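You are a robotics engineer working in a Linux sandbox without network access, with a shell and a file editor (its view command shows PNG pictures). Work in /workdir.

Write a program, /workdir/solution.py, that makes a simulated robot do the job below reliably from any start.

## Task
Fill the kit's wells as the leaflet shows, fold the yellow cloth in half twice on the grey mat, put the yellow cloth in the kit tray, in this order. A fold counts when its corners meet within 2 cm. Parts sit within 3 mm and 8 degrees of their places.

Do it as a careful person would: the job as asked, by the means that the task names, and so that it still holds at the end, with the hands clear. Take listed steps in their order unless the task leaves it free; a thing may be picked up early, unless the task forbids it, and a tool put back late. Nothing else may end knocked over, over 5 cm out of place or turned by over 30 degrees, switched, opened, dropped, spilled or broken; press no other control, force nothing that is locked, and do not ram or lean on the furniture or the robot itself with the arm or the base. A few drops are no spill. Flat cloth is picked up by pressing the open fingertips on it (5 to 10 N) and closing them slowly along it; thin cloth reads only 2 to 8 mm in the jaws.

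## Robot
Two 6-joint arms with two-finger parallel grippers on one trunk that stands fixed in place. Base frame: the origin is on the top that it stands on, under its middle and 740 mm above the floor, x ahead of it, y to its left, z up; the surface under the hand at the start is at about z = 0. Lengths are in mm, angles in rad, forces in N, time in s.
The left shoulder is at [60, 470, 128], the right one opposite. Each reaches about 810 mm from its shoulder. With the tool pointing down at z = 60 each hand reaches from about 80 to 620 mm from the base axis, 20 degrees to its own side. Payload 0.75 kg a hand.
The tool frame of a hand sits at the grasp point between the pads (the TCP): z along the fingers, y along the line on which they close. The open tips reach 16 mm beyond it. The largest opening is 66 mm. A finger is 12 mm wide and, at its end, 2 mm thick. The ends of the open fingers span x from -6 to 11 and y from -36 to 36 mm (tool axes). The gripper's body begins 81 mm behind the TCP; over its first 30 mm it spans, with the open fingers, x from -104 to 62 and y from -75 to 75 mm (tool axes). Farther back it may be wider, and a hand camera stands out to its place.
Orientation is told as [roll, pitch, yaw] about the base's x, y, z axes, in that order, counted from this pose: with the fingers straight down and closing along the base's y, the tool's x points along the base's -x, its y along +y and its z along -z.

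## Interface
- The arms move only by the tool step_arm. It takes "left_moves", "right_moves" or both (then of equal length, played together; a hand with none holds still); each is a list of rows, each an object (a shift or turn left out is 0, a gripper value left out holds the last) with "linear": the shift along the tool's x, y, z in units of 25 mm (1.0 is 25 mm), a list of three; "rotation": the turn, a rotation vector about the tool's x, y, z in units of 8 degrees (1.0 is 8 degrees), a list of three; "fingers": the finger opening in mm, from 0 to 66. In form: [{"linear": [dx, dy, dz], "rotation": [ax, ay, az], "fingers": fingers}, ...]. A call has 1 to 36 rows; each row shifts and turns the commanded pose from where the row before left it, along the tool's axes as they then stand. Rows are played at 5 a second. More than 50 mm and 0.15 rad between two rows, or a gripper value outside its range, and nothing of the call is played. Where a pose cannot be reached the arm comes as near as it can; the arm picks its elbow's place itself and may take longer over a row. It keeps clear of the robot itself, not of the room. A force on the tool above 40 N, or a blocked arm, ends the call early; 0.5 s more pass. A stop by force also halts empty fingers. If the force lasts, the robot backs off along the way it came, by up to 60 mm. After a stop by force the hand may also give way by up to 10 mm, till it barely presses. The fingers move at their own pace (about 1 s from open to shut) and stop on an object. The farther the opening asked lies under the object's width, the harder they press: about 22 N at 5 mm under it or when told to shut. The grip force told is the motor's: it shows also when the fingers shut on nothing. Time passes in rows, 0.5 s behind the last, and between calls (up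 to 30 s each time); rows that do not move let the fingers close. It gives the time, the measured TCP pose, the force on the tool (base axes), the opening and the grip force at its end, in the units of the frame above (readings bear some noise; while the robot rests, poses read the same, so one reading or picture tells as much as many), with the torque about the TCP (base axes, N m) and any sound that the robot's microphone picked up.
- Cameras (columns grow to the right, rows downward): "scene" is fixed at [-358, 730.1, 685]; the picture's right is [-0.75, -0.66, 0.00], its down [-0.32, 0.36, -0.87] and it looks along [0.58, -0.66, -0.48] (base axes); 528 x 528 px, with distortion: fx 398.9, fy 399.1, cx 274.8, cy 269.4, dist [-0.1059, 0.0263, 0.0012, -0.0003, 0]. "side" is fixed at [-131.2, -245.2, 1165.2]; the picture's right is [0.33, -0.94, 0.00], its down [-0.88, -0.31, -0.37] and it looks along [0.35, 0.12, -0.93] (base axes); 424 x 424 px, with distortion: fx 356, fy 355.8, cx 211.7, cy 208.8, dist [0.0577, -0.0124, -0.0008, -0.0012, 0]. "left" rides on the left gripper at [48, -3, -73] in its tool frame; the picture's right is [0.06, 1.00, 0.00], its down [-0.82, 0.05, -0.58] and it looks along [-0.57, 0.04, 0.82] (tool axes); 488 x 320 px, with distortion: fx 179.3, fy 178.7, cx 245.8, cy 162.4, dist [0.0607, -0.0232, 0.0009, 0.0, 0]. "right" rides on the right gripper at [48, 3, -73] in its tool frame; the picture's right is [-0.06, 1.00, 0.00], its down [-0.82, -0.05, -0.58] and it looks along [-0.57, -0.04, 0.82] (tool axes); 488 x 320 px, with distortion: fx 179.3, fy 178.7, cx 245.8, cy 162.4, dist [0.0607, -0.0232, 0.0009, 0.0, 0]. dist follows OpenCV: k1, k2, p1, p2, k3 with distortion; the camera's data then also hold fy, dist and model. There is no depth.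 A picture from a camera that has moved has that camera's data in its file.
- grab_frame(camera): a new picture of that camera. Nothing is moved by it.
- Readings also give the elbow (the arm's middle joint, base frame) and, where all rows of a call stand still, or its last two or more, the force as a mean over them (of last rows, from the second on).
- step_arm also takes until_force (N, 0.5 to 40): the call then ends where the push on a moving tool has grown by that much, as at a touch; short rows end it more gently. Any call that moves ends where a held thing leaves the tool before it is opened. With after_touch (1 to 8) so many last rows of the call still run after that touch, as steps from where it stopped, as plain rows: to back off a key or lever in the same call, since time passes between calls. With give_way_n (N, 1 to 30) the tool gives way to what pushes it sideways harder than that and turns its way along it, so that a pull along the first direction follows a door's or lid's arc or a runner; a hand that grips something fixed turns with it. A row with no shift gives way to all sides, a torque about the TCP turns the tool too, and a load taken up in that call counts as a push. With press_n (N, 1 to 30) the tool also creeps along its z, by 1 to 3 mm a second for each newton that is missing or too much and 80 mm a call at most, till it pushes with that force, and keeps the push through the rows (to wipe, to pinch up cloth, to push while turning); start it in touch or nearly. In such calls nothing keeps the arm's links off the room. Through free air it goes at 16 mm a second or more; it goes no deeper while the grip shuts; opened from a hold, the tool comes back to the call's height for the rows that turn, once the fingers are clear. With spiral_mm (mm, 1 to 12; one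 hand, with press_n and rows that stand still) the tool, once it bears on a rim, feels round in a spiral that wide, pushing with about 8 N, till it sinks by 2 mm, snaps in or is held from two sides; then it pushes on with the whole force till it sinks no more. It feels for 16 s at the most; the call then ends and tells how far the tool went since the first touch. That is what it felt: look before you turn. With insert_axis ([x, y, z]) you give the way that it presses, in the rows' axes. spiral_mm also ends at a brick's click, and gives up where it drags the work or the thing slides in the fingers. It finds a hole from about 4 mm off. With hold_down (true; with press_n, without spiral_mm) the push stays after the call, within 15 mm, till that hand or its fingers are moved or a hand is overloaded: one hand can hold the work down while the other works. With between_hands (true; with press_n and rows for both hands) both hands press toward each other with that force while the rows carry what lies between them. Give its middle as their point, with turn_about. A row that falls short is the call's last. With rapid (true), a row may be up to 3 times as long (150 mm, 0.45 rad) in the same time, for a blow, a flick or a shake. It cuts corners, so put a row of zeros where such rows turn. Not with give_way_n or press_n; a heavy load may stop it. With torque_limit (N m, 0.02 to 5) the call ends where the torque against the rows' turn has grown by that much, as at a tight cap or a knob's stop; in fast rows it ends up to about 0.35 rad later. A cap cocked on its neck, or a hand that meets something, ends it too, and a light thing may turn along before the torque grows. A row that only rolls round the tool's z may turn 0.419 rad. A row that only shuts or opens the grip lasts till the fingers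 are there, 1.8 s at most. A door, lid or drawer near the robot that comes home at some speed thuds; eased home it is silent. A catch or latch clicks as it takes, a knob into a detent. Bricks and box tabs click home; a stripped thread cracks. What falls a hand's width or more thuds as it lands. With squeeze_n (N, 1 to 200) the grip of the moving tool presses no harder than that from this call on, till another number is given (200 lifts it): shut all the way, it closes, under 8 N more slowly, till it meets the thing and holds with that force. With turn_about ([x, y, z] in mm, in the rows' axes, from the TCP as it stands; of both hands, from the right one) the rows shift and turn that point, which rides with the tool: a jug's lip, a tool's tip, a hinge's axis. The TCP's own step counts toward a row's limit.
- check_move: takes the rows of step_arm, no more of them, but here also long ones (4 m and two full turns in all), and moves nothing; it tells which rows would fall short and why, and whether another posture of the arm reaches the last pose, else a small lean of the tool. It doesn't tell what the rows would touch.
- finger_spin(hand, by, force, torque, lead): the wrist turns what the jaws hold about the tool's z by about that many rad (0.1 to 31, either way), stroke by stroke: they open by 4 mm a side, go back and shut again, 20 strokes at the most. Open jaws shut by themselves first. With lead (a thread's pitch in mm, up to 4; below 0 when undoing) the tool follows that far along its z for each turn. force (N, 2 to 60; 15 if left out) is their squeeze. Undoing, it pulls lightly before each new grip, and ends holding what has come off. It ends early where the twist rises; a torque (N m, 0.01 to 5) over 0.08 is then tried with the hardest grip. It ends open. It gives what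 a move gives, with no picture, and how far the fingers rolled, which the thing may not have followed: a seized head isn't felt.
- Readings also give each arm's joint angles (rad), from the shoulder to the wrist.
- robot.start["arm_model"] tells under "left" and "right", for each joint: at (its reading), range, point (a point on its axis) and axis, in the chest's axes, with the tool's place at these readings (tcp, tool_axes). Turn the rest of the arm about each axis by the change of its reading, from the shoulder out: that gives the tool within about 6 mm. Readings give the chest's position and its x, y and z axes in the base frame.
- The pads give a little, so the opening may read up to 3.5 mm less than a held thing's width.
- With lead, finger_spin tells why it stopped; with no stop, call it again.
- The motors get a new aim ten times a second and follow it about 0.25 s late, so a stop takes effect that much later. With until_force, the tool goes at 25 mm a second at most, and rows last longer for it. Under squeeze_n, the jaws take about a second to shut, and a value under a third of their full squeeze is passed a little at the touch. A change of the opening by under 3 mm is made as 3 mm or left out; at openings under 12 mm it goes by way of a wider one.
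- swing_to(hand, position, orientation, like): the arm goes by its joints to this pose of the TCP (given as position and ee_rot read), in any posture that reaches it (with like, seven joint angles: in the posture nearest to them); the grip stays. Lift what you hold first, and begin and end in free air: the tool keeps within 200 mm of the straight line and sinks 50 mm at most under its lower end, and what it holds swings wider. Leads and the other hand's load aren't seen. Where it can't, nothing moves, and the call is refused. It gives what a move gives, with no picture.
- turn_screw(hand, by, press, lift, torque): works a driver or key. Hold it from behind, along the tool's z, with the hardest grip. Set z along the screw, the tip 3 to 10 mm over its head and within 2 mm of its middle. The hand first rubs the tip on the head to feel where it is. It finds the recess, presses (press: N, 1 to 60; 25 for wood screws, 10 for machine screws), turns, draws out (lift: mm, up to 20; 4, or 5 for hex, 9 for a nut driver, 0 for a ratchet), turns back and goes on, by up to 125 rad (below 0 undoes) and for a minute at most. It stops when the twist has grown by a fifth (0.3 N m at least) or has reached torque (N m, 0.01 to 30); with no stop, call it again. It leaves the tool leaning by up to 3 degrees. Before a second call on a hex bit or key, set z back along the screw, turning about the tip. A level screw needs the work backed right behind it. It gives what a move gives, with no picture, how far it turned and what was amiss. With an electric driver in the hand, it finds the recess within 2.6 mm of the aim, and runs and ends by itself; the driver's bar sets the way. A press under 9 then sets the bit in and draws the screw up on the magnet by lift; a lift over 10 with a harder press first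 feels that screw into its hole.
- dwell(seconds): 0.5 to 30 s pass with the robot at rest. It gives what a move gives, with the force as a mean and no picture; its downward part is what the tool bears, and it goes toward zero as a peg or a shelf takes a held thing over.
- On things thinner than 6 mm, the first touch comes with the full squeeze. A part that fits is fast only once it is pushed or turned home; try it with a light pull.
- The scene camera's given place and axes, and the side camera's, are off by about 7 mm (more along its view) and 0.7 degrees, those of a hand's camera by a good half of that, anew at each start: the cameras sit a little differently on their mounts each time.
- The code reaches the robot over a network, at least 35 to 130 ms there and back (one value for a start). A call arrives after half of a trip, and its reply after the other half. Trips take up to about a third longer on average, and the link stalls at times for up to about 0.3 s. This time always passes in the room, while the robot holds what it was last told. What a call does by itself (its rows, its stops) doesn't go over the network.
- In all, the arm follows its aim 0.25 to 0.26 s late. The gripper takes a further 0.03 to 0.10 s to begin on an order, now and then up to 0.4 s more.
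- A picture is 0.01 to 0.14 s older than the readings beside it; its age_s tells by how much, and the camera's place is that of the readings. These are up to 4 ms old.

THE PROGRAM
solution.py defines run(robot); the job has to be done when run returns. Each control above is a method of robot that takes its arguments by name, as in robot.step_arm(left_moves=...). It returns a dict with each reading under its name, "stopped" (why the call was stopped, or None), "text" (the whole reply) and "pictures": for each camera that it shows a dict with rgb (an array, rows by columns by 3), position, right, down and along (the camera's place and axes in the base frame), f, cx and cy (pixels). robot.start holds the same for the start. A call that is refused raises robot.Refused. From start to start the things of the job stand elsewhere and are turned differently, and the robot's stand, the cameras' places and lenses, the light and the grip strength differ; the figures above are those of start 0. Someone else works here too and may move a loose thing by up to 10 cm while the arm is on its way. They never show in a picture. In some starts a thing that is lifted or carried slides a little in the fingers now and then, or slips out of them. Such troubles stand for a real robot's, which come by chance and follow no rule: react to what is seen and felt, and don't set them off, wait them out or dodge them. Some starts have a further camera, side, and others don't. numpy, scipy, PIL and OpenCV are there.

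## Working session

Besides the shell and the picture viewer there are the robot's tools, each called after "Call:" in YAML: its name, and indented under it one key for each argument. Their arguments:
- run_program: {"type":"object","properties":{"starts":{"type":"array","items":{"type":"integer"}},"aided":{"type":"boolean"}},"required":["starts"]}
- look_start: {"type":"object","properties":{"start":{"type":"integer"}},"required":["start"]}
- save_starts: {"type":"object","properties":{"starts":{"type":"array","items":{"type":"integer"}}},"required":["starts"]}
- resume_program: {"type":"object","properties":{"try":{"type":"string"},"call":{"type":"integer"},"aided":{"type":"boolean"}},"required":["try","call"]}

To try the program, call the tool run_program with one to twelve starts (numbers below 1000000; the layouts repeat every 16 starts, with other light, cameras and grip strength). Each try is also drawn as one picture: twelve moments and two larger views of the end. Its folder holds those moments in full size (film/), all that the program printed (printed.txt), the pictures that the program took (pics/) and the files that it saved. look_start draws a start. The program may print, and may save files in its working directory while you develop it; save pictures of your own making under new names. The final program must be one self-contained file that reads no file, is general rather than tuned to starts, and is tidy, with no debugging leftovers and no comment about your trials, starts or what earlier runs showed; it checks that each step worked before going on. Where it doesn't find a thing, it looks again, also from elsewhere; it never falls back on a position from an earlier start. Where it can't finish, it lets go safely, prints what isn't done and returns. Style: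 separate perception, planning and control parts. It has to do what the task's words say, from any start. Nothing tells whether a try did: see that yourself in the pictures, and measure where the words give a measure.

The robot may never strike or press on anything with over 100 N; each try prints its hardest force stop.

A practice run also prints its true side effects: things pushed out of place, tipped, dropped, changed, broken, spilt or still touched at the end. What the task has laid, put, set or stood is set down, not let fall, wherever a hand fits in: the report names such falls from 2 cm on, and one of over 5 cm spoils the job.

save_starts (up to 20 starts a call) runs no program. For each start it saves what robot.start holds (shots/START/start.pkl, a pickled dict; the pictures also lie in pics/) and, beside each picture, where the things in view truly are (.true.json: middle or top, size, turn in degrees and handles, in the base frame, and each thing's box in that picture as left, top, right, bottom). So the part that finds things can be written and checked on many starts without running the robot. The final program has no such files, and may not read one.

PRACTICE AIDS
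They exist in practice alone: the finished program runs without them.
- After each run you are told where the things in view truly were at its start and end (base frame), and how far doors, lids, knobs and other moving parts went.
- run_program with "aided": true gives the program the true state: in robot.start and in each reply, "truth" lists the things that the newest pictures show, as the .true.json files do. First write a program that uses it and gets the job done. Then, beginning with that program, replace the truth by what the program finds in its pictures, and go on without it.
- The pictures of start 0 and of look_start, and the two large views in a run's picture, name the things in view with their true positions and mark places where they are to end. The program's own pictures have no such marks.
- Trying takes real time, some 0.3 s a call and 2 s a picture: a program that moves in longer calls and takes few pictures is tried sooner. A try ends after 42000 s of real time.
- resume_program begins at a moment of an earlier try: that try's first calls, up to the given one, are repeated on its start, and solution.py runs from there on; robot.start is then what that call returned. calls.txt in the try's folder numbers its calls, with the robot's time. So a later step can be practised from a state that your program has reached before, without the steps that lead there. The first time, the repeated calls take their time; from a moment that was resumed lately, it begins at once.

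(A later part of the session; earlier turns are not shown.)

```bash
cd /workdir && for r in runs/031_* runs/032_*; do echo "== $r"; grep -E "RESULT|fold2|stow" $r/log.txt | cut -c1-230 | head -8; done | head -80; grep -h -A3 "fold2 pinch" runs/034_start92/log.txt runs/034_start93/log.txt runs/034_start85/log.txt | cut -c1-200
```

```text
== runs/031_start62
[20 371s] fold2 pinch [[131, 198, 3], [137, -48, 4], [139, -51, 3], [133, 208, 2]] [[202, 85, 3], [258, -335, 211]] [9.7, 65.7]
[22 375s] fold2 hang [[153, 224, 33], [149, 211, 16], [135, 220, 16], [177, 229, 17]] [[204, 223, 157], [258, -335, 211]] [9.4, 65.7]
[26 380s] fold2 land [[158, 163, 5], [137, 166, 1], [131, 171, 3], [173, 173, 6]] [[204, 34, 9], [258, -335, 211]] [9.5, 65.7]
[37 390s] LOOK fold2 4 [[149, 100, 7], [132, 106, 1], [127, 111, 3], [163, 112, 7]] [7, 18, 19, 24, 32, 36] 0.29 20.0 | seen 26 [147, 155, 167, 151] 4 16 MB 167
[37 390s] RESULT2 [7, 18, 19, 24, 32, 36] [[6, -7, 7], [-11, -2, 1], [-16, 3, 3], [20, 5, 7]] flat 36
[46 404s] stow pinch [[142, 90, 7], [128, 111, 1], [123, 116, 2], [157, 115, 8]] [[296, 403, 214], [210, -9, 8]] [65.9, 4.3]
[48 409s] stow hang [[54, -67, 52], [36, -115, 9], [15, -103, 12], [57, -91, 31]] [[296, 404, 214], [92, -97, 156]] [65.9, 4.1]
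[51 413s] stow land [[3, -195, 5], [39, -153, 5], [18, -141, 5], [12, -170, 9]] [[296, 404, 214], [88, -281, 14]] [65.9, 4.5]
== runs/032_start65
== runs/032_start66
== runs/032_start67
[261 376s] RESULT1 pairs [8, 10, 287, 292, 295, 300] C [[-135, 138, 7], [-109, -153, 12], [-105, -161, 6], [-130, 133, 4]] sides [145.6, 293.3, 147.3, 300.9] 1.6 4.4 quad [[-112, -161], [33, -146], [11, 147], [-136, 139]]
[275 404s] fold2 pinch [[211, 252, 7], [85, 38, 11], [82, 24, 6], [212, 247, 5]] [[163, 142, 5], [254, 83, 5]] [5.1, 7.0]
[277 407s] fold2 hang [[238, 255, 37], [215, 212, 20], [221, 216, 2], [246, 248, 34]] [[244, 227, 151], [328, 159, 146]] [4.5, 6.6]
[281 412s] fold2 land [[194, 195, 15], [197, 178, 1], [217, 211, 1], [198, 191, 11]] [[139, 92, 9], [224, 24, 9]] [5.3, 7.4]
[293 428s] LOOK fold2 4 [[193, 180, 15], [196, 164, 1], [219, 195, 1], [196, 176, 11]] [6, 16, 21, 31, 33, 39] 0.28 20.0 | seen 26 [148, 149, 153, 172] 6 10 MB 344
[293 428s] RESULT2 pairs [6, 16, 21, 31, 33, 39] C [[-104, -66, 15], [-93, -54, 1], [-131, -55, 1], [-102, -62, 11]] sides [172.1, 148.0, 149.0, 152.9] 6.1 9.9 quad [[-134, -63], [37, -77], [42, 71], [-107, 87]]
[303 443s] stow pinch [[173, 182, 16], [194, 170, 1], [216, 201, 1], [194, 181, 15]] [[294, 405, 209], [176, 54, 3]] [65.4, 3.5]
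[305 446s] stow hang [[64, 1, 10], [91, -1, 1], [100, 35, 1], [85, 7, 13]] [[294, 405, 209], [106, -108, 54]] [65.4, 3.4]
== runs/032_start68
[272 423s] RESULT1 pairs [13, 21, 286, 296, 298, 309] C [[-117, 157, 7], [-134, -141, 9], [-132, -152, 2], [-133, 144, 1]] sides [147.9, 290.9, 145.9, 310.6] 5.8 12.8 quad [[-134, -152], [14, -146], [9, 145], [-136, 159]]
[286 453s] fold2 pinch [[232, 260, 8], [68, 67, 8], [62, 54, 2], [219, 262, 1]] [[162, 160, 3], [245, 90, 4]] [5.4, 3.7]
[288 456s] fold2 hang [[250, 246, 32], [226, 218, 14], [221, 214, 1], [240, 242, 27]] [[244, 228, 148], [327, 161, 150]] [4.8, 3.1]
[292 463s] fold2 land [[204, 194, 13], [206, 193, 1], [222, 212, 1], [200, 196, 4]] [[140, 90, 10], [225, 27, 14]] [4.8, 3.4]
[304 481s] LOOK fold2 4 [[198, 177, 12], [204, 177, 1], [220, 194, 1], [197, 178, 4]] [8, 8, 13, 23, 28, 30] 0.28 26.0 | seen 26 [145, 150, 150, 171] 5 7 MB 346
[304 481s] RESULT2 pairs [8, 8, 13, 23, 28, 30] C [[-104, -61, 12], [-107, -56, 1], [-131, -54, 1], [-104, -62, 4]] sides [171.1, 145.0, 150.2, 149.9] 5.2 6.8 quad [[-133, -57], [37, -76], [45, 69], [-103, 90]]
[313 496s] stow pinch [[199, 183, 12], [204, 183, 1], [220, 201, 1], [197, 184, 4]] [[296, 400, 210], [175, 53, 2]] [66.0, 3.7]
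[315 499s] stow hang [[91, 14, 11], [96, 18, 1], [105, 40, 1], [89, 16, 4]] [[296, 400, 210], [112, -103, 54]] [66.0, 3.4]
== runs/032_start69
== runs/032_start70
== runs/032_start71
== runs/032_start72
== runs/032_start73
[297 455s] RESULT1 pairs [5, 11, 292, 292, 296, 296] C [[-135, 147, 10], [-125, -145, 6], [-127, -149, 3], [-128, 147, 1]] sides [147.7, 295.0, 147.5, 298.4] 1.0 4.3 quad [[-130, -151], [18, -147], [12, 148], [-135, 148]]
[310 480s] fold2 pinch [[220, 260, 10], [72, 58, 6], [67, 57, 3], [227, 260, 1]] [[162, 152, 4], [248, 87, 4]] [9.9, 8.5]
[312 484s] fold2 hang [[245, 250, 28], [238, 226, 19], [245, 195, 1], [329, 199, 1]] [[246, 229, 150], [326, 163, 152]] [9.4, 3.0]
[316 490s] fold2 land [[204, 197, 1], [217, 186, 1], [260, 163, 1], [314, 166, 1]] [[139, 92, 9], [224, 27, 14]] [9.4, 2.8]
[328 506s] LOOK fold2 4 [[204, 179, 1], [214, 168, 1], [255, 143, 1], [311, 143, 1]] [15, 48, 56, 62, 100, 113] 0.31 32.0 | seen 29 [170, 192, 144, 135] 22 38 MB 351
[328 506s] RESULT2 pairs [15, 48, 56, 62, 100, 113] C [[-109, -57, 1], [-107, -43, 1], [-112, 5, 1], [-146, 49, 1]] sides [143.7, 134.9, 169.8, 191.8] 26.1 38.3 quad [[-104, -56], [38, -72], [47, 63], [-107, 136]]
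[256 380s] fold2 pinch [[69, 47, 2], [68, 36, 1], [231, 266, 4], [220, 262, 3]] [[150, 149, 5], [252, 79, 5]] [3.6, 3.2]
[260 384s] fold2 hang [[236, 226, 21], [256, 161, 1], [249, 180, 1], [245, 247, 25]] [[241, 240, 155], [336, 161, 155]] [2.2, 2.9]
[263 390s] landed {'right': (array([-2.2, -0.5, -2.5]), 2.9), 'left': (array([-0.8,  0.6, -1.4]), 2.2)}
[264 390s] fold2 land [[198, 193, 1], [260, 164, 1], [272, 191, 4], [217, 200, 2]] [[130, 99, 8], [226, 21, 6]] [2.2, 2.9]
--
[278 418s] fold2 pinch [[221, 263, 1], [62, 59, 3], [61, 55, 3], [240, 270, 1]] [[146, 157, 4], [247, 79, 3]] [3.1, 3.6]
[282 422s] fold2 hang [[253, 244, 24], [237, 231, 23], [260, 174, 1], [265, 180, 1]] [[241, 241, 156], [337, 162, 160]] [2.2, 3.5]
[285 427s] landed {'right': (array([-0. ,  1. ,  2.4]), 3.8), 'left': (array([-0.6, -0.4, -0.6]), 2.3)}
[286 427s] fold2 land [[213, 204, 3], [201, 199, 1], [262, 182, 1], [279, 192, 3]] [[129, 98, 8], [229, 23, 11]] [2.3, 3.8]
--
[289 409s] fold2 pinch [[224, 268, 2], [68, 60, 9], [66, 56, 5], [227, 269, 2]] [[152, 160, 6], [249, 81, 3]] [6.5, 4.6]
[293 413s] fold2 hang [[250, 235, 19], [232, 223, 23], [239, 232, 15], [244, 237, 16]] [[239, 238, 155], [337, 162, 163]] [4.3, 4.3]
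[296 419s] landed {'right': (array([-1.9,  0.5,  0.8]), 5.1), 'left': (array([ 2. , -1.2,  0.6]), 4.3)}
[297 419s] fold2 land [[203, 209, 4], [187, 195, 1], [200, 206, 1], [201, 210, 2]] [[132, 98, 10], [227, 22, 10]] [4.3, 5.1]
```

```bash
cd /workdir && cat runs/030_start62/prog_used.py | head -0; ls runs/029* runs/030*; cat exps/029.py | cut -c1-250; cut -c1-200 runs/029_start*/log.txt | head -30; sed -n 40,80p runs/030_start62/log.txt | cut -c1-200
```

```text
runs/029_start62:
calls.txt
film
film.png
log.pkl
log.txt
pics
printed.txt
prog_used.py
solution.py

runs/030_start62:
calls.txt
film
film.png
log.pkl
log.txt
pics
printed.txt
prog_used.py
solution.py
import sys; sys.path.insert(0,'/workdir/dev')
from cl import *
def body(r):
    d,scene,views=resumed(r,'025_start62')
    c=Cloth(d,scene,views); g=c.grips; g.park('right')
    def now(): d.look('scene'); return r.off(r.corners())
    C=now(); r.say('corners',C)
    ends=C[:,1]>C[:,1].mean(); a,b=C[~ends].mean(0),C[ends].mean(0); u=unit((b-a)*[1,1,0]); v=np.cross(u,Z); sign=np.where(ends,-1,1)
    order=np.array([2,1,3,0]); r.say('order: right bottom, right top, left bottom, left top',order)
    def moved(C0): C=now(); return ints(((C-C0)@u*sign)[order]),ints(((C-C0)@v)[order])
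    first=C
    for gap,force,across in ((44,2,72),(44,6,72),(62,2,72),(62,6,72),(44,0,72),(44,12,72),(30,3,72),(44,3,120),(44,3,25),(62,3,100)):
        C0=now(); mid=at_height(C0.mean(0),0)+across*v
        sw=plan_sweeps(d.arms,scene,{'left':[Stop(mid,u),Stop(mid+35*Z,u)]},gap)
        d.swing(scene,'left',sw['left'].poses[0].shifted(60*Z),gap) if C0 is not None and norm(d.hands['left'].goal.p-mid)>150 else d.move({'left':sw['left'].poses[0].shifted(40*Z)},gaps={'left':gap})
        g.pinch(sw,2,0,force); m1=moved(C0); P.SNAP('pinch',None,('left',))
        h=d.hands['left']; low=h.goal; d.move({'left':low.shifted(35*Z)},speed=60,rest=1); m2=moved(C0)
        d.move({'left':low.shifted(3*Z)},speed=60); d.press({'left':sw['left'].poses[0]},force)
        d.slide_fingers({'left':0},66); d.relax(); d.move({'left':h.goal.shifted(40*Z)},speed=80)
        r.say('RES',gap,force,across,'pinch',m1,'lift',m2,'left over',moved(first))
    for force,across,way in ((3,40,-v),(8,40,-v),(3,72,u)):
        C0=now(); mid=at_height(C0.mean(0),0)+across*v+(90*u if way is u else 0)
        sw=plan_sweeps(d.arms,scene,{'left':[Stop(mid,u),Stop(mid+25*way,u)]},0)
        d.move({'left':sw['left'].poses[0].shifted(40*Z)},gaps={'left':0},rest=3)
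        g.set_down(sw,3,force); d.move({'left':sw['left'].poses[1]},speed=40); d.relax(); g.lift(sw)
        r.say('SLIDE',force,across,way,moved(C0))
    c.look(at_height(C.mean(0),0),90)
run=harnessed(body)
[5 353s] corners [[134.3 224.7   3. ]
 [132.7 -68.3   3. ]
 [136.7 -70.4   3. ]
 [132.3 227.7   2. ]]
[5 353s] order: right bottom, right top, left bottom, left top [1 2 3 0]
[6 353s] Traceback (most recent call last):
  File "/workdir/dev/harness.py", line 29, in run
    try: body(r)
         ~~~~^^^
  File "solution.py", line 14, in body
    sw=plan_sweeps(d.arms,scene,{'left':[Stop(mid,u)]},gap)
  File "/workdir/dev/prog.py", line 1323, in plan_sweeps
    if not is_clear_between(arms, scene, sweeps):
           ~~~~~~~~~~~~~~~~^^^^^^^^^^^^^^^^^^^^^
  File "/workdir/dev/prog.py", line 1310, in is_clear_between
    paths = joint_paths(arms, {name: sweep.poses for name, sweep in sweeps.items()}, 200)
  File "/workdir/dev/prog.py", line 1009, in joint_paths
    pace[[0, -1]] = 0.5
    ~~~~^^^^^^^^^
IndexError: index 0 is out of bounds for axis 0 with size 0

[6 353s] real 11
[149 574s] pinched l [-0.8  0.2  2.8] 8N gap 3.4
[155 578s] touch left [-0.8  0.2  3.1] [-0.4  1.2  8.5]
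[159 585s] RES 44 3 25 pinch ([16, 20, 19, 18], [-14, -13, -8, -9]) lift ([26, 31, 22, 21], [-22, -20, -12, -13]) left over ([-21, -12, 35, 31], [28, 29, -10, -11])
[164 590s] touch left [1.2 0.4 2.8] [-0.6 -2.5  9.4]
[166 599s] pinched l [-1.1 -0.6  2.8] 8N gap 4.3
[172 603s] touch left [0.8 0.7 3.1] [-0.4  2.3  9.4]
[176 610s] RES 62 3 100 pinch ([9, 9, 2, 4], [22, 20, 8, 10]) lift ([17, 18, 5, 6], [24, 22, 9, 10]) left over ([-21, -9, 33, 30], [35, 36, -18, -17])
[181 615s] touch left [-0.4 -1.   2.7] [ 1.2 -1.7 11.7]
[185 619s] SLIDE 3 40 [-1. -0.  0.] ([-1, -4, -5, -5], [-9, -9, -5, -5])
[190 624s] touch left [ 0.5 -0.8  2.9] [ 1.3 -0.2  6.6]
[194 629s] SLIDE 8 40 [-1. -0.  0.] ([1, 0, -2, -4], [-14, -14, -6, -6])
[199 639s] touch left [ 0.3 -0.6  2.7] [-1.3 -0.5 13. ]
[203 644s] SLIDE 3 72 [-0.  1. -0.] ([8, 8, -10, -11], [-7, -6, -5, -6])
[211 651s] LOOK heap 4 [[101, 215, 2], [140, -72, 3], [142, -82, 3], [99, 212, 2]] [4, 10, 287, 290, 298, 300] 0.49 19.0 | seen 46 [138, 274, 151, 303] 7 14 MB 203
[211 651s] real 2308
```

```bash
cd /workdir && cat src/50_paths.py src/45_find_cloth.py
```

```text
# ======================================================================================
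# Planning: paths
# ======================================================================================

def between(arm, start, end):
    """A function that gives the poses on the straight way from start (0) to end (1), and the turn on it.

    The tool spins about its own axis the way round that the wrist allows.
    """
    swing = np.cross(start.R[:, 2], end.R[:, 2])
    swing = unit(swing) * np.arctan2(norm(swing), start.R[:, 2] @ end.R[:, 2])
    spin = rotation_vector((rotation(swing) @ start.R).T @ end.R)[2]
    first, last = arm.joints(start), arm.joints(end)
    allowed = (last[5] - first[5]) - (last[0] - first[0])
    spin += 2 * np.pi * np.round((allowed - spin) / (2 * np.pi))

    def pose(share):
        return Pose(start.p + share * (end.p - start.p), rotation(share * swing) @ start.R @ rotation(share * spin * Z))
    return pose, np.hypot(norm(swing), spin)


def nearest_on_path(poses, point):
    """The pose on the lines through these poses that lies nearest to a point."""
    options = []
    for start, end in zip(poses, poses[1:]):
        line = end.p - start.p
        share = np.clip((point - start.p) @ line / max(line @ line, 1e-9), 0, 1)
        options.append(Pose(start.p + share * line, start.R @ rotation(share * rotation_vector(start.R.T @ end.R))))
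    return min(options, key=lambda pose: norm(pose.p - point))


def joint_paths(arms, routes, speed):
    """Joint angles for each row of routes that are passed together, leg by leg, easing in and out."""
    count = max(len(route) for route in routes.values())
    routes = {name: route + route[-1:] * (count - len(route)) for name, route in routes.items()}
    legs, rows = [], []
    for index in range(count - 1):
        ways = {name: between(arms[name], *route[index:index + 2]) for name, route in routes.items()}
        length = max(norm(route[index + 1].p - route[index].p) for route in routes.values())
        legs.append({name: way[0] for name, way in ways.items()})
        rows.append(max(length / min(speed / 5, 42), max(way[1] for way in ways.values()) / 0.12, 1e-6))
    ends = np.r_[0, np.cumsum(rows)]
    pace = np.ones(int(np.ceil(ends[-1])) + (ends[-1] > 1))
    pace[[0, -1]] = 0.5
    paths = {name: [] for name in routes}
    for time in np.cumsum(pace) / pace.sum() * ends[-1]:
        index = min(np.searchsorted(ends, time) - 1, count - 2)
        for name, path in paths.items():
            path.append(arms[name].joints(legs[index][name]((time - ends[index]) / rows[index])))
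    return paths


# ======================================================================================
# Planning: keeping clear of things
# ======================================================================================

# The robot's own mast and arm feet: x, y, radius and height.
ROBOT_FOOTPRINTS = [(0, 0, 51, 42), (0, 0, 45, 120), (-18, 0, 38, 600), (60, 470, 108, 18), (60, -470, 108, 18),
                    (60, 470, 80, 200), (60, -470, 80, 200)]


def round_things(scene, points, margin, without):
    """Upright cylinders, as x, y, radius and height, that make up the robot and the parts within a margin of the points."""
    discs = list(ROBOT_FOOTPRINTS)
    for part, pose in scene.parts.items():
        if part not in without:
            lean = norm(pose.R[:2, 2])
            for z in np.linspace(part.height, 0, 9):
                radius = max(part.radius_at(z - 8 * (z > 8)), 5)
                discs.append((*pose(z * Z)[:2], radius, pose(z * Z)[2] + lean * radius))
    discs = np.array(discs, float)
    outside = np.maximum(points.min(0)[:2] - discs[:, :2], discs[:, :2] - points.max(0)[:2]).max(1)
    return discs[(outside < discs[:, 2] + margin) & (points[:, 2].min() < discs[:, 3] + margin)]


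def needed_lift(scene, points, margin, without=()):
    """How far each set of points has to rise to keep a margin from all on the table."""
    flat = points.reshape(-1, 3)
    top = np.full(len(flat), -float(margin))
    if scene.tray not in without:
        on_tray = (abs(scene.tray.inverse()(flat)[:, :2]) < TRAY_RIM[:2] + margin).all(1)
        top[on_tray] = TRAY_RIM[2]
    x, y, _ = abs(scene.leaflet.inverse()(flat)).T - (margin + 4)
    top = np.maximum(top, np.where((y < LEAFLET_HALF[1]) & (x < LEAFLET_HALF[0]), LEAFLET_HEIGHT * (1 - np.maximum(x, 0) / LEAFLET_HALF[0]), -margin))
    for x, y, radius, height in round_things(scene, flat, margin, without):
        near = (flat[:, 0] - x) ** 2 + (flat[:, 1] - y) ** 2 < (radius + margin) ** 2
        top[near] = np.maximum(top[near], height)
    return np.maximum(top + margin - flat[:, 2], 0).reshape(points.shape[:-1]).max(-1)


def room_for(scene, points, without=(), most=16.0):
    """The margin, from 0 to most, that each set of points keeps from all on the table; 0 too if it dips into the table."""
    flat = points.reshape(-1, 3)
    z = flat[:, 2]
    room = np.where(z < 0, 0, most)
    if scene.tray not in without:
        x, y, _ = local = scene.tray.inverse()(flat).T
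        in_bay = np.min([TRAY_INSIDE[0] + x, FOAM_FRONT - x, TRAY_INSIDE[1] - abs(y)], 0) * (z > TRAY_FLOOR)
        room = np.minimum(room, np.maximum((abs(local.T) - TRAY_RIM).max(1), in_bay))
    x, y, _ = abs(scene.leaflet.inverse()(flat)).T - 4
    slope = LEAFLET_HEIGHT / LEAFLET_HALF[0]
    room = np.minimum(room, np.max([y - LEAFLET_HALF[1], z - LEAFLET_HEIGHT, (z - LEAFLET_HEIGHT + slope * x) / np.hypot(1, slope)], 0))
    for x, y, radius, height in round_things(scene, flat, most, without):
        room = np.minimum(room, np.maximum(np.hypot(flat[:, 0] - x, flat[:, 1] - y) - radius, z - height))
    return np.maximum(room, 0).reshape(points.shape[:-1]).min(-1)


def room_beside(other, surfaces, most=16.0):
    """The same for the margin of each of an arm's surfaces from the other arm's, both as they are and as the robot takes them."""
    distances = [cKDTree(other[kind]).query(surfaces[..., kind, :, :], distance_upper_bound=most + 15)[0].min(-1) for kind in (0, 1)]
    return np.clip(np.min(distances, 0) - 14, 0, most)


def route_over(arm, scene, start, end, body, margin, without=(), via=None):
    """Poses from above start to above end, as low as the points of body, in the tool frame, can pass."""
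    way, turn = between(arm, start, end)
    shares = np.linspace(0, 1, 3 + int(max(norm(end.p - start.p), 100 * turn) / 15))
    bend = np.zeros(3) if via is None else via
    poses = [way(share).shifted(np.sin(np.pi * share) * bend) for share in shares]
    lifts = needed_lift(scene, np.array([pose(body) for pose in poses]), margin, without)
    heights = np.array([pose.p[2] for pose in poses]) + lifts
    apart = np.maximum(abs(np.arange(len(poses))[:, None] - np.arange(len(poses))) - 2, 0)
    heights = (heights - 18 * apart).max(1)
    return [Pose(at_height(pose.p, z), pose.R) for pose, z in zip(poses, heights)]


def lowest_route(arm, scene, start, end, body, margin, without=()):
    """Of the straight route and some bent ones within reach, the one that stays lowest."""
    aside = unit(np.cross(end.p - start.p, Z))
    routes = [route_over(arm, scene, start, end, body, margin, without, bend * aside) for bend in (0, 25, -25, 50, -50, 85, -85)]

    def cost(route):
        points = np.array([pose.p for pose in route])
        beyond_reach = min(arm.margin(arm.joints(pose)) for pose in route) < 0
        return 1e3 * beyond_reach + points[:, 2].max() + points[:, 2].mean() + 0.1 * norm(np.diff(points, axis=0)).sum()
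    return min(routes, key=cost)


def swing_rows(arm, postures):
    """Joint angles for each row of a swing that takes the joints evenly from each posture to the next."""
    rows = []
    for start, end in zip(postures, postures[1:]):
        poses = [arm.read_pose(q) for q in np.linspace(start, end, 13)]
        steps = [first.inverse() * second for first, second in zip(poses, poses[1:])]
        count = 12 * max(max(norm(step.p) / 42, norm(rotation_vector(step.R)) / 0.12) for step in steps)
        rows += list(np.linspace(start, end, int(count) + 2)[1:])
    return rows


def free_swing(arm, scene, start, end, body, other):
    """The rows of a swing from one posture to another, by way of higher and drawn-back poses if room needs that."""
    def retreat(q, rise, back, ahead):
        pose = arm.true_pose(q)
        return arm.within_reach(arm.joints(pose.shifted(rise * Z + ahead * X + back * unit((arm.shoulder - pose.p) * [1, 1, 0]))))

    def room(rows):
        surfaces = np.array([arm.surfaces(q, body) for q in rows])
        return np.min([room_for(scene, surfaces[:, 0]), room_beside(other, surfaces), surfaces[:, 0, :, 2].min(1) - 30], 0).min()

    enough, best = min(room([start, end]), 14) - 1, (-np.inf, None)
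    for first, last in sorted(itertools.product([(0, 0, 0), (70, 0, 0), (70, 90, 0), (160, 0, 0), (160, 160, 0), (60, 40, 120)], repeat=2), key=np.sum):
        rows = swing_rows(arm, [start] + [retreat(q, *way) for q, way in ((start, first), (end, last)) if any(way)] + [end])
        best = max(best, (room(rows), rows), key=lambda option: option[0])
        if best[0] >= enough:
            break
    if best[0] < min(enough, 3):
        raise Hindered("there is no clear way for a hand")
    return best[1]


# ======================================================================================
# Planning: grasps
# ======================================================================================

YAWS = np.arange(-180, 180, 15) * DEG


def open_gap(part):
    return min(2 * part.radius_at(part.grip_height) + 20, FULL_GAP)


def release_gap(part):
    return max(2 * part.radius_at(part.grip_height), 2 * part.radii[-1]) + 9


def merits(arm, scene, poses, gap, without):
    """How good each tool pose is, by its room and by the arm's ease there and above it; very low if impossible."""
    room = room_for(scene, np.array([pose(hand_points(gap)) for pose in poses]), without)
    joints = np.array([arm.joints(pose) for pose in poses])
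    ease = np.array([min(arm.margin(q), arm.margin(arm.joints(pose.shifted(70 * Z)))) for q, pose in zip(joints, poses)])
    return room + 12 * np.minimum(ease, 0.35) - 1e3 * ((room < 2) | (ease < 0.03)), joints


def plan_transfer(arm, scene, part):
    """The best tool pose to grasp a standing part with, and the part's pose in its well that goes with it."""
    standing, best = scene.parts[part], (-500, None, None)
    for pitch in np.array([0, -12, 12, -25, -38, -50]) * DEG:
        grasps = [tool_pose(standing(part.grip_height * Z), yaw, pitch) * Pose(-PAD) for yaw in YAWS]
        seats = [scene.tray * part.well * placed(0, 0, yaw) for yaw in YAWS]
        hold = tool_pose(part.grip_height * Z, 0, pitch) * Pose(-PAD)
        picking, from_joints = merits(arm, scene, grasps, open_gap(part), [part])
        placing, to_joints = merits(arm, scene, [seat * hold for seat in seats], release_gap(part), [part, scene.tray])
        merit = picking[:, None] + placing - 2 * abs(from_joints[:, 5:] - to_joints[:, 5]) - 10 * abs(pitch) - 0.5 * abs(to_joints[:, 5])
        pick, place = np.unravel_index(merit.argmax(), merit.shape)
        if merit[pick, place] > best[0]:
            best = merit[pick, place], grasps[pick], seats[place]
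    if best[1] is None:
        raise Unfinished(f"the hand can't get at the {part.name}")
    return best[1:]


# Spots from which views take in all the table that the right hand works on.
SEARCH_SPOTS = np.array([(380, -380, 0), (320, -60, 0), (150, -220, 0), (260, 120, 0), (330, -540, 0), (520, -330, 0)], float)


def lookouts(arm, spot):
    """Two tool poses from which the hand's camera sees a spot of the table from different sides."""
    outward, chosen = bearing(spot - arm.shoulder), []
    for turn in (-35 * DEG, 35 * DEG):
        options = [tool_pose(at_height(spot - back * heading(outward + turn * share), 215), outward + turn * share, pitch * DEG)
                   for back, pitch, share in ((30, 5, 1), (90, -10, 1), (160, -25, 0.6), (260, -35, 0.3))]
        chosen += [pose for pose in options if arm.margin(arm.joints(pose)) > 0.08 and norm((pose.p - arm.shoulder)[:2]) > 200][:1]
    return chosen


# ======================================================================================
# Perception: the cloth
# ======================================================================================

# For no fold, one and two: the least and the greatest lengths of the sides, the greatest skew in degrees and the greatest stray.
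FOLDED_SHAPES = [(286, 312, 4, 10.5), ([138, 138, 280, 280], [156, 156, 312, 312], 5, 14), (132, 168, 8, 15)]


@dataclass(eq=False)
class Corner:
    """A corner of the cloth's outline: its tip, the way into it, how much it looks like one of the cloth's own, and its place on the outline."""
    tip: np.ndarray
    inward: np.ndarray
    merit: float
    place: int


class Outline:
    """The outline of the cloth within a square round a spot, each place as the views from most nearly above show it."""

    def __init__(self, views, scene, spot, half, cell, height=1.5):
        self.origin, count = at_height(spot, height) - [half, half, 0], int(2 * half / cell)
        axis = (np.arange(count) + 0.5) * cell - 0.5
        points = self.origin + np.stack(np.meshgrid(axis, axis, [0]), -1)[:, :, 0]
        values, weights = [], []
        for view in views:
            pixels, sight = view.project(points).astype(np.float32), points - view.pose.p
            values.append(cv2.remap(view.yellowness, pixels, None, cv2.INTER_LINEAR))
            weights.append(view.lookup(view.hidden, pixels)[1] * (300 * sight[..., 2] / norm(sight) ** 2) ** 16)
        best = np.max(weights, 0)
        value = np.average(values, 0, np.array(weights) + 1e-30)
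        value[(best == 0) | (abs(scene.leaflet.inverse()(points)) < LEAFLET_HALF + 9 * Z).all(-1)] = 0
        size = (int(count * cell),) * 2
        self.unseen = cv2.copyMakeBorder(cv2.resize(np.uint8(best == 0), size)[1:-1, 1:-1], 1, 1, 1, 1, cv2.BORDER_CONSTANT, value=1)
        sheen = (value > 0.18) & (abs(scene.mat.inverse()(points)) < MAT_HALF + [-8, -8, 99]).all(-1)
        value = np.maximum(value, 0.6 * cv2.erode(np.uint8(sheen), np.ones((3, 3)), iterations=int(4 / cell)))
        mask = np.uint8(cv2.resize(value.astype(np.float32), size, interpolation=cv2.INTER_CUBIC) > 0.45)
        contours = cv2.findContours(mask, cv2.RETR_EXTERNAL, cv2.CHAIN_APPROX_NONE)[0]
        contour = max(contours, key=cv2.contourArea, default=np.zeros((1, 1, 2), np.int32))
        self.area = cv2.contourArea(contour)
        self.mask = cv2.drawContours(np.zeros_like(mask), [contour], 0, 1, -1)
        self.centre = self.origin * [1, 1, 0] + np.r_[np.argwhere(self.mask).mean(0)[::-1], 0]
        self.points = self.origin * [1, 1, 0] + self.evened(contour[::-1, 0])
        self.sure = self.at(cv2.dilate(self.unseen, np.ones((7, 7))), self.points) == 0

    @staticmethod
    def evened(contour):
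        """Points 1 mm apart on a closed line of cells."""
        line = gaussian_filter1d(contour.astype(float), 1, axis=0, mode="wrap")
        line = np.r_[line, line[:1]]
        run = np.r_[0, np.cumsum(norm(np.diff(line, axis=0)))]
        steps = np.arange(0, max(run[-1], 1))
        return np.c_[np.interp(steps, run, line[:, 0]), np.interp(steps, run, line[:, 1]), 0 * steps]

    def at(self, image, points):
        cells = np.clip(np.rint(points - self.origin).astype(int), 0, len(image) - 1)
        return image[cells[..., 1], cells[..., 0]]

    def along(self, place, steps):
        return self.points[(place + np.asarray(steps)) % len(self.points)]

    def corners(self):
        """The outline's outward corners, anticlockwise: the sharp ones, and those whose tip is tucked in."""
        places, found = np.arange(len(self.points)), []
        for step, corner_at in ((12, self.sharp_corner), (40, self.blunt_corner)):
            ahead, behind = (unit(self.along(places, sign * step) - self.points) for sign in (1, -1))
            opening = np.arctan2(np.cross(ahead, behind)[:, 2], (ahead * behind).sum(1)) % (2 * np.pi)
            sharpest = (opening == minimum_filter1d(opening, 7 + 2 * step, mode="wrap")) & (opening < 150 * DEG)
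            found += map(corner_at, np.flatnonzero(sharpest & minimum_filter1d(self.sure, 31, mode="wrap")))
        kept = []
        for corner in sorted(found, key=lambda corner: -corner.merit):
            if all(norm(self.points[corner.place] - self.points[other.place]) > 28 for other in kept):
                kept.append(corner)
        return sorted(kept, key=lambda corner: corner.place)

    def outer_corners(self):
        """The four corners that lie farthest out along the diagonals, anticlockwise from the near right one; the cloth's own go first."""
        ways = heading((np.arange(4) - 1.5) * np.pi / 2)
        corners = self.corners() + [self.sharp_corner(place) for place in (self.points @ ways.T).argmax(0)]
        return [max(corners, key=lambda corner: corner.tip @ way + 50 * corner.merit) for way in ways]

    def arms_at(self, place, first, last):
        """The outline's two stretches on either side of a place: their middles and ways, the angle between them and how crooked they are."""
        arms = np.array([self.along(place, sign * np.arange(first, last)) for sign in (1, -1)])
        half = (last - first) // 2
        middles, ways = arms.mean(1), unit(arms[:, half:].mean(1) - arms[:, :half].mean(1))
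        angle = np.arctan2(np.cross(*ways)[2], ways[0] @ ways[1]) % (2 * np.pi)
        return middles, ways, angle, abs(np.cross(arms - middles[:, None], ways[:, None])[..., 2]).mean()

    def sharp_corner(self, place):
        middles, ways, angle, crooked = self.arms_at(place, 4, 27)
        blunt = abs(np.cross(self.points[place] - middles, ways)[:, 2]).mean()
        merit = np.exp(-((angle - 88 * DEG) / (30 * DEG)) ** 2 - (crooked / 0.8) ** 2 - (blunt / 3.5) ** 2)
        return Corner(self.points[place], unit(ways.sum(0)), merit, place)

    def blunt_corner(self, place):
        middles, ways, angle, crooked = self.arms_at(place, 30, 90)
        if abs(angle - 88 * DEG) > 45 * DEG:
            return self.sharp_corner(place)
        tip = middles[0] + ways[0] * np.cross(middles[1] - middles[0], ways[1])[2] / np.sin(angle)
        merit = 0.6 * np.exp(-((angle - 85 * DEG) / (30 * DEG)) ** 2 - (crooked / 2) ** 2 - (norm(self.points - tip).min() / 25) ** 2)
        return Corner(tip, unit(ways.sum(0)), merit, place) if merit > 0.1 else self.sharp_corner(place)

    def edge(self, first, second):
        """The outline from one corner on to another."""
        return np.r_[[first.tip], self.along(first.place, np.arange(30, (second.place - first.place) % len(self.points) - 29)), [second.tip]]

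    def foothold(self, tip, inner, gap):
        """The place nearest to a corner at which both fingertips, open by gap along inner, stand on the cloth; None if there is none."""
        axes = np.array([inner, np.cross(Z, inner)])
        steps = grid(np.arange(10, 75, 1.5), np.arange(-54, 55, 1.5))
        feet = np.r_[[(-gap / 2 - 7, 0)], grid([-gap / 2, gap / 2], [-13, 13])] @ axes
        steps = steps[self.at(self.mask, tip + steps[:, None] @ axes + feet).all(1)]
        return tip + steps[(abs(steps) @ [2.5, 1]).argmin()] @ axes if len(steps) else None

    def side_line(self, start, end):
        """The straight line, in homogeneous form, that fits the outline between two of its corners."""
        x, y, _ = placed(*start[:2], bearing(end - start)).inverse()(self.points).T
        near = self.points[(abs(y) < 25) & (x > 15) & (x < norm(end - start) - 15)]
        along_x, along_y, x, y = cv2.fitLine(np.float32(np.r_[near, [start, end]][:, :2]), cv2.DIST_HUBER, 0, 0.01, 0.001).ravel().astype(float)
        return np.cross([x, y, 1], [along_x, along_y, 0])

    def quad(self, way):
        """The points in which the lines of the four sides meet, anticlockwise, the first side running most nearly in this way."""
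        turn = cv2.minAreaRect(self.points[:, :2].astype(np.float32))[2] * DEG
        tips = self.points[(self.points @ heading(turn + (np.arange(4) + 0.5) * np.pi / 2).T).argmax(0)]
        lines = np.array([self.side_line(*ends) for ends in zip(tips, np.roll(tips, -1, 0))])
        meets = np.cross(np.roll(lines, 1, 0), lines)
        tips = np.nan_to_num(meets / (meets[:, 2:] + 1e-9)) * [1, 1, 0]
        return np.roll(tips, -(unit(np.roll(tips, -1, 0) - tips) @ way).argmax(), 0)

    def shape(self):
        """The lengths of the quad's sides from the shortest up, how far its corners are from square, and how far the outline strays from it."""
        tips = self.quad(X)
        sides = np.roll(tips, -1, 0) - tips
        beyond = np.cross(self.points[:, None] - tips, unit(sides))[..., 2]
        return np.sort(norm(sides)), np.arcsin(abs((unit(sides) * np.roll(unit(sides), 1, 0)).sum(1)).max()), abs(beyond.max(1)).max()

    def has_folds(self, folds, slack=0.0):
        """Whether the outline is that of the cloth lying flat after so many folds in half, to within some slack."""
        sides, skew, stray = self.shape()
        least, most, most_skew, most_stray = FOLDED_SHAPES[folds]
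        return (sides > np.subtract(least, slack)).all() and (sides < most).all() and skew < (most_skew + slack / 4) * DEG and stray < most_stray + slack

    def lies_in_bay(self, tray):
        x, y, _ = tray.inverse()(self.points).T
        return -TRAY_RIM[0] < x.min() and x.max() < FOAM_FRONT + 8 and abs(y).max() < TRAY_RIM[1]

    def has_moved(self, view):
        """Whether a view shows bare table well inside the outline."""
        inside = np.argwhere(cv2.erode(self.mask, np.ones((21, 21)))[::4, ::4])[:, ::-1] * 4
        values, seen = view.lookup(view.yellowness, view.project(self.origin + np.c_[inside, np.zeros(len(inside))]))
        LOG("bare", seen.sum(), (values[seen] < 0.12).sum())
        return (values[seen] < 0.12).sum() > 25 + 0.03 * seen.sum()
```

```bash
cd /workdir && for r in runs/033_start7[46-9] runs/033_start8[04] runs/034_start8[568] runs/035_start105 runs/035_start96; do echo "== $r"; grep -E "fold[12] land |RESULT|stow land" $r/log.txt | cut -c1-150; done; grep -n "outward\|slant" old/035/55_cloth_plans.py | cut -c1-220
```

```text
== runs/033_start74
[205 316s] fold1 land [[242, 268, 8], [70, 31, 11], [45, 44, 1], [221, 286, 2]] [[323, 181, 6], [177, -17, 7]] [2.7, 2.7]
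[217 333s] RESULT1 pairs [27, 31, 294, 297, 299, 299] C [[-120, 143, 6], [-109, -150, 11], [-138, -155, 1], [-146, 144, 2]] sides [160.6, 295.3, 160.3
[242 376s] fold2 land [[232, 196, 10], [225, 189, 1], [205, 212, 1], [204, 214, 3]] [[125, 101, 9], [233, 17, 8]] [2.7, 3.3]
[254 393s] RESULT2 pairs [4, 11, 30, 32, 33, 33] C [[-134, -40, 11], [-129, -42, 1], [-135, -71, 1], [-137, -73, 4]] sides [147.3, 160.9, 151.4, 162.9
[268 414s] stow land [[31, -166, 12], [46, -148, 5], [16, -145, 5], [15, -144, 8]] [[295, 405, 212], [93, -280, 14]] [66.0, 8.4]
[278 426s] RESULT3 pairs [3, 26, 28, 28, 31, 31] C [[-120, -52, 12], [-137, -35, 5], [-143, -65, 5], [-144, -65, 8]] sides [151.4, 163.4, 148.2, 159.0
== runs/033_start76
[250 404s] fold1 land [[59, 38, 5], [62, 42, 1], [242, 281, 1], [234, 280, 3]] [[326, 181, 7], [175, -17, 8]] [2.3, 2.1]
[262 420s] RESULT1 pairs [8, 8, 293, 298, 299, 305] C [[-119, -152, 5], [-123, -147, 1], [-128, 152, 1], [-133, 146, 3]] sides [146.0, 292.4, 145.9, 3
[284 458s] fold2 land [[198, 203, 1], [210, 205, 3], [211, 210, 5], [192, 202, 7]] [[130, 97, 10], [227, 23, 10]] [5.9, 4.7]
[296 474s] RESULT2 pairs [5, 7, 12, 15, 16, 18] C [[-124, -73, 1], [-133, -65, 3], [-137, -67, 5], [-122, -75, 7]] sides [158.8, 148.8, 153.1, 146.2] 
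[313 498s] stow land [[28, -150, 5], [33, -149, 9], [33, -148, 10], [27, -166, 12]] [[292, 402, 209], [103, -281, 13]] [66.0, 2.9]
[323 510s] RESULT3 pairs [2, 6, 7, 17, 18, 19] C [[-136, -61, 5], [-137, -56, 8], [-138, -56, 10], [-121, -64, 11]] sides [146.7, 145.6, 143.6, 147.2]
== runs/033_start77
[266 425s] fold1 land [[253, 276, 2], [66, 47, 4], [59, 36, 4], [221, 283, 1]] [[327, 181, 7], [175, -17, 7]] [2.2, 2.3]
[278 441s] RESULT1 pairs [13, 34, 282, 294, 296, 308] C [[-115, 156, 2], [-123, -140, 4], [-121, -152, 4], [-145, 141, 1]] sides [143.7, 293.0, 155.3,
[300 479s] fold2 land [[206, 203, 7], [206, 199, 5], [217, 203, 3], [183, 205, 5]] [[127, 100, 8], [228, 21, 7]] [2.1, 3.1]
[312 496s] RESULT2 pairs [5, 12, 16, 20, 25, 35] C [[-119, -62, 6], [-121, -58, 6], [-131, -51, 4], [-110, -80, 3]] sides [155.4, 147.0, 146.2, 170.3]
[330 520s] stow land [[26, -167, 12], [33, -149, 14], [36, -147, 13], [13, -172, 10]] [[294, 404, 210], [101, -281, 13]] [66.0, 3.6]
[340 531s] RESULT3 pairs [4, 14, 20, 23, 31, 34] C [[-120, -62, 12], [-139, -53, 14], [-140, -50, 13], [-118, -75, 9]] sides [155.3, 144.0, 137.5, 164
== runs/033_start78
[189 268s] fold1 land [[247, 273, 3], [71, 37, 12], [52, 60, 7], [247, 282, 2]] [[327, 182, 9], [175, -17, 7]] [2.2, 2.8]
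[201 284s] RESULT1 pairs [10, 30, 290, 295, 296, 302] C [[-115, 152, 3], [-116, -143, 12], [-145, -137, 7], [-123, 158, 2]] sides [160.0, 291.5, 142.6
[226 326s] fold2 land [[233, 195, 7], [218, 182, 1], [181, 207, 1], [205, 211, 1]] [[128, 99, 9], [227, 23, 11]] [2.2, 5.0]
[238 343s] RESULT2 pairs [15, 19, 31, 31, 44, 48] C [[-123, -37, 7], [-110, -39, 1], [-109, -83, 1], [-121, -68, 3]] sides [149.4, 161.8, 152.5, 179.1
[254 366s] stow land [[39, -148, 11], [37, -154, 5], [-1, -155, 5], [11, -149, 9]] [[301, 407, 215], [88, -282, 14]] [66.1, 3.6]
[264 378s] RESULT3 pairs [7, 14, 25, 27, 37, 38] C [[-134, -41, 12], [-133, -39, 5], [-135, -77, 5], [-140, -64, 9]] sides [152.7, 162.5, 146.3, 169.2
== runs/033_start79
[202 273s] fold1 land [[227, 278, 3], [59, 36, 12], [53, 39, 4], [231, 278, 2]] [[326, 181, 7], [175, -17, 7]] [2.8, 2.3]
[214 288s] RESULT1 pairs [4, 10, 294, 295, 297, 298] C [[-137, 142, 3], [-122, -152, 12], [-128, -153, 5], [-134, 145, 2]] sides [146.1, 289.8, 147.8,
[239 327s] fold2 land [[209, 208, 6], [192, 175, 1], [204, 210, 1], [212, 208, 4]] [[130, 99, 10], [228, 23, 12]] [3.2, 4.6]
[251 343s] RESULT2 pairs [4, 8, 8, 33, 35, 36] C [[-124, -71, 7], [-92, -63, 1], [-125, -76, 1], [-127, -70, 5]] sides [151.4, 143.4, 151.9, 158.4] 3.
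[266 364s] stow land [[28, -160, 13], [20, -157, 5], [25, -149, 10], [33, -147, 12]] [[299, 406, 215], [92, -281, 13]] [65.8, 3.5]
[276 375s] RESULT3 pairs [8, 9, 11, 11, 11, 17] C [[-130, -54, 13], [-129, -61, 5], [-138, -55, 9], [-138, -47, 11]] sides [146.7, 141.4, 142.9, 160.3
== runs/033_start80
[191 271s] fold1 land [[241, 271, 5], [68, 32, 14], [40, 50, 1], [219, 287, 2]] [[326, 183, 6], [175, -17, 7]] [2.3, 2.6]
[203 288s] RESULT1 pairs [27, 35, 293, 296, 297, 298] C [[-121, 145, 4], [-116, -148, 14], [-149, -152, 1], [-148, 146, 2]] sides [160.3, 295.4, 161.2
[227 331s] fold2 land [[230, 192, 9], [228, 179, 1], [198, 209, 1], [201, 213, 4]] [[126, 103, 8], [234, 18, 10]] [2.9, 2.6]
[239 348s] RESULT2 pairs [5, 15, 37, 37, 38, 39] C [[-128, -24, 10], [-116, -24, 1], [-127, -61, 1], [-131, -60, 3]] sides [149.7, 156.8, 152.2, 164.5
[252 369s] stow land [[38, -154, 13], [42, -157, 5], [8, -155, 5], [9, -154, 8]] [[295, 403, 213], [93, -284, 15]] [66.0, 3.9]
[262 380s] RESULT3 pairs [3, 9, 29, 31, 33, 34] C [[-135, -41, 13], [-131, -37, 5], [-137, -71, 5], [-137, -70, 8]] sides [146.8, 161.1, 147.4, 163.1]
== runs/033_start84
[169 240s] fold1 land [[230, 279, 3], [64, 38, 15], [73, 30, 5], [233, 277, 2]] [[325, 181, 7], [176, -18, 7]] [2.5, 2.8]
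[181 253s] RESULT1 pairs [5, 15, 294, 294, 294, 294] C [[-135, 144, 3], [-121, -149, 16], [-112, -148, 4], [-131, 145, 2]] sides [146.6, 289.6, 149.0,
[206 296s] fold2 land [[208, 208, 8], [193, 198, 1], [207, 201, 2], [209, 206, 5]] [[130, 95, 12], [227, 20, 9]] [4.5, 3.0]
[218 314s] RESULT2 pairs [2, 5, 7, 12, 15, 16] C [[-119, -71, 8], [-106, -78, 1], [-115, -69, 2], [-118, -71, 6]] sides [151.3, 146.1, 151.6, 152.9] 1
[231 334s] stow land [[20, -164, 11], [24, -150, 5], [31, -145, 6], [34, -142, 10]] [[294, 403, 208], [97, -283, 14]] [66.0, 8.8]
[241 346s] RESULT3 pairs [5, 9, 14, 15, 23, 26] C [[-127, -64, 10], [-140, -58, 5], [-145, -50, 6], [-147, -47, 10]] sides [157.8, 148.0, 145.3, 151.0
== runs/034_start85
[262 366s] fold1 land [[235, 282, 3], [58, 44, 10], [58, 42, 5], [238, 279, 1]] [[325, 182, 7], [175, -18, 6]] [2.4, 2.7]
[274 381s] RESULT1 pairs [5, 5, 296, 296, 297, 298] C [[-132, 150, 3], [-131, -146, 10], [-129, -147, 5], [-128, 150, 1]] sides [148.6, 293.4, 148.0, 
[297 419s] fold2 land [[203, 209, 4], [187, 195, 1], [200, 206, 1], [201, 210, 2]] [[132, 98, 10], [227, 22, 10]] [4.3, 5.1]
[308 434s] RESULT2 pairs [3, 4, 6, 17, 21, 22] C [[-139, -70, 4], [-117, -75, 1], [-134, -70, 1], [-138, -72, 2]] sides [149.6, 147.1, 151.3, 147.1] 0
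[323 455s] stow land [[22, -150, 10], [19, -156, 5], [22, -150, 5], [22, -150, 9]] [[294, 401, 208], [94, -285, 13]] [65.9, 4.1]
[334 466s] RESULT3 pairs [1, 4, 5, 6, 7, 7] C [[-140, -59, 10], [-135, -61, 5], [-141, -59, 5], [-141, -59, 9]] sides [149.0, 148.4, 149.0, 145.0] 1.3
== runs/034_start86
[232 338s] fold1 land [[64, 34, 3], [67, 35, 1], [240, 276, 2], [230, 280, 1]] [[324, 180, 7], [177, -18, 8]] [2.4, 2.4]
[244 354s] RESULT1 pairs [4, 9, 293, 296, 296, 299] C [[-104, -157, 3], [-103, -155, 1], [-125, 141, 2], [-133, 137, 1]] sides [146.2, 297.5, 145.8, 2
[267 392s] fold2 land [[189, 200, 1], [205, 204, 2], [211, 209, 3], [209, 209, 5]] [[132, 98, 9], [226, 24, 11]] [3.1, 4.8]
[278 406s] RESULT2 pairs [2, 8, 9, 17, 24, 24] C [[-116, -78, 1], [-129, -68, 2], [-137, -67, 3], [-137, -67, 5]] sides [149.8, 152.0, 153.0, 157.7] 1
[296 431s] stow land [[22, -155, 5], [27, -150, 9], [30, -147, 10], [31, -147, 11]] [[293, 405, 213], [95, -286, 14]] [66.0, 3.4]
[307 442s] RESULT3 pairs [3, 4, 4, 9, 11, 13] C [[-136, -57, 5], [-140, -50, 9], [-143, -47, 10], [-139, -48, 11]] sides [152.3, 147.4, 146.9, 156.1] 
== runs/034_start88
[246 364s] fold1 land [[237, 289, 4], [59, 55, 6], [58, 54, 4], [237, 291, 1]] [[326, 193, 6], [178, -7, 6]] [2.8, 2.4]
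[258 378s] RESULT1 pairs [2, 4, 295, 296, 296, 298] C [[-129, 147, 4], [-131, -147, 5], [-131, -149, 4], [-130, 149, 1]] sides [146.4, 292.8, 148.1, 2
[279 411s] fold2 land [[208, 206, 6], [180, 187, 1], [204, 206, 1], [206, 208, 3]] [[130, 99, 9], [228, 22, 8]] [3.8, 3.5]
[290 428s] RESULT2 pairs [3, 4, 6, 32, 35, 35] C [[-134, -67, 5], [-100, -78, 1], [-131, -70, 1], [-134, -70, 4]] sides [149.9, 145.7, 150.3, 149.3] 1
[306 452s] stow land [[-22, -148, 12], [-25, -155, 5], [-24, -148, 5], [-23, -146, 10]] [[296, 403, 210], [39, -284, 13]] [66.1, 3.8]
[317 463s] RESULT3 pairs [5, 6, 7, 7, 10, 11] C [[-139, -49, 12], [-133, -52, 5], [-140, -51, 5], [-143, -49, 10]] sides [148.6, 145.5, 146.9, 146.1] 
== runs/035_start105
[219 323s] fold1 land [[58, 37, 6], [68, 37, 1], [238, 276, 2], [232, 278, 5]] [[325, 181, 7], [175, -17, 7]] [2.2, 3.2]
[231 340s] RESULT1 pairs [7, 11, 293, 294, 299, 300] C [[-123, -153, 9], [-119, -147, 1], [-127, 147, 2], [-133, 145, 5]] sides [145.6, 291.2, 147.9, 
[253 372s] fold2 land [[196, 200, 1], [211, 202, 3], [209, 207, 5], [204, 208, 8]] [[130, 99, 9], [227, 23, 11]] [3.0, 3.6]
[264 385s] RESULT2 pairs [5, 6, 9, 13, 15, 15] C [[-123, -73, 1], [-133, -62, 3], [-136, -67, 5], [-134, -71, 7]] sides [150.5, 148.7, 151.3, 148.0] 0
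[282 409s] stow land [[14, -150, 5], [22, -147, 8], [18, -148, 11], [17, -148, 13]] [[294, 404, 209], [90, -280, 14]] [66.0, 3.2]
[293 420s] RESULT3 pairs [3, 5, 8, 8, 8, 9] C [[-138, -62, 5], [-140, -53, 8], [-140, -57, 11], [-139, -59, 13]] sides [147.6, 148.0, 150.5, 150.5] 1.
== runs/035_start96
[225 356s] fold1 land [[242, 280, 1], [234, 279, 8], [61, 41, 8], [60, 44, 1]] [[325, 181, 6], [176, -17, 7]] [2.3, 2.3]
[237 372s] RESULT1 pairs [7, 11, 292, 293, 298, 299] C [[-126, 152, 1], [-132, 146, 9], [-124, -147, 8], [-126, -146, 1]] sides [148.2, 293.0, 143.0, 
[259 408s] fold2 land [[211, 207, 1], [205, 205, 13], [190, 198, 1], [205, 204, 1]] [[127, 100, 8], [228, 23, 10]] [4.9, 4.1]
[270 422s] RESULT2 pairs [7, 12, 14, 16, 20, 22] C [[-137, -64, 1], [-132, -67, 13], [-118, -75, 1], [-130, -66, 1]] sides [152.8, 148.7, 151.6, 152.1
[288 448s] stow land [[26, -142, 8], [25, -146, 16], [17, -152, 5], [23, -146, 6]] [[292, 399, 211], [93, -281, 15]] [66.1, 3.2]
[299 458s] RESULT3 pairs [5, 9, 9, 10, 14, 14] C [[-149, -51, 8], [-144, -52, 16], [-140, -61, 5], [-145, -54, 6]] sides [152.0, 147.3, 152.4, 156.1] 
30:    The hand may turn from that way by play.  If a slant is given, the fingers point inward by just that angle;
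31:    if outward is, the hand leans that way by at least the sine that is its length, and its camera is on that side.
36:    slant: float = None
37:    outward: np.ndarray = None
64:            leans = FREE_LEANS if self.stages and stop.slant is None else PINCH_LEANS - [0, stop.slant or 0]
71:            if stop.outward is not None:
72:                ease -= [(pose.R[:, 2] + stop.outward) @ stop.outward > 0 or pose.R[:, 0] @ stop.outward < 0 for pose in poses]
163:    """Corners and shifts to draw them outward by, those first that take up most slack and leave the cloth nearest to its place."""
186:    """Sweeps with which a fingertip draws a corner outward over the table, the best first."""
190:            sweeps = plan_sweeps(arms, scene, {name: [Stop(place, heading(yaw), slant=0) for place in (point, point + shift)]}, 0, 20)
301:            stops[name].append(Stop(frame([0, slack - spots["right"], z]), -frame.R[:, 0], slant=0 if z < 30 else None))
336:    At the open side the hand leans outward, so that the lower ends of its fingertips bear hard on the edges of both layers.
347:        stops["left"][0].outward = -np.sin(P_.lean2 * DEG) * line.R[:, 1]
359:    pinch = Stop(point, -edge.R[:, 0], slant=0)
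362:    stops += [Stop(scene.tray(point), scene.tray.R @ heading(turn * DEG), slant=slant) for point, turn, slant in
```

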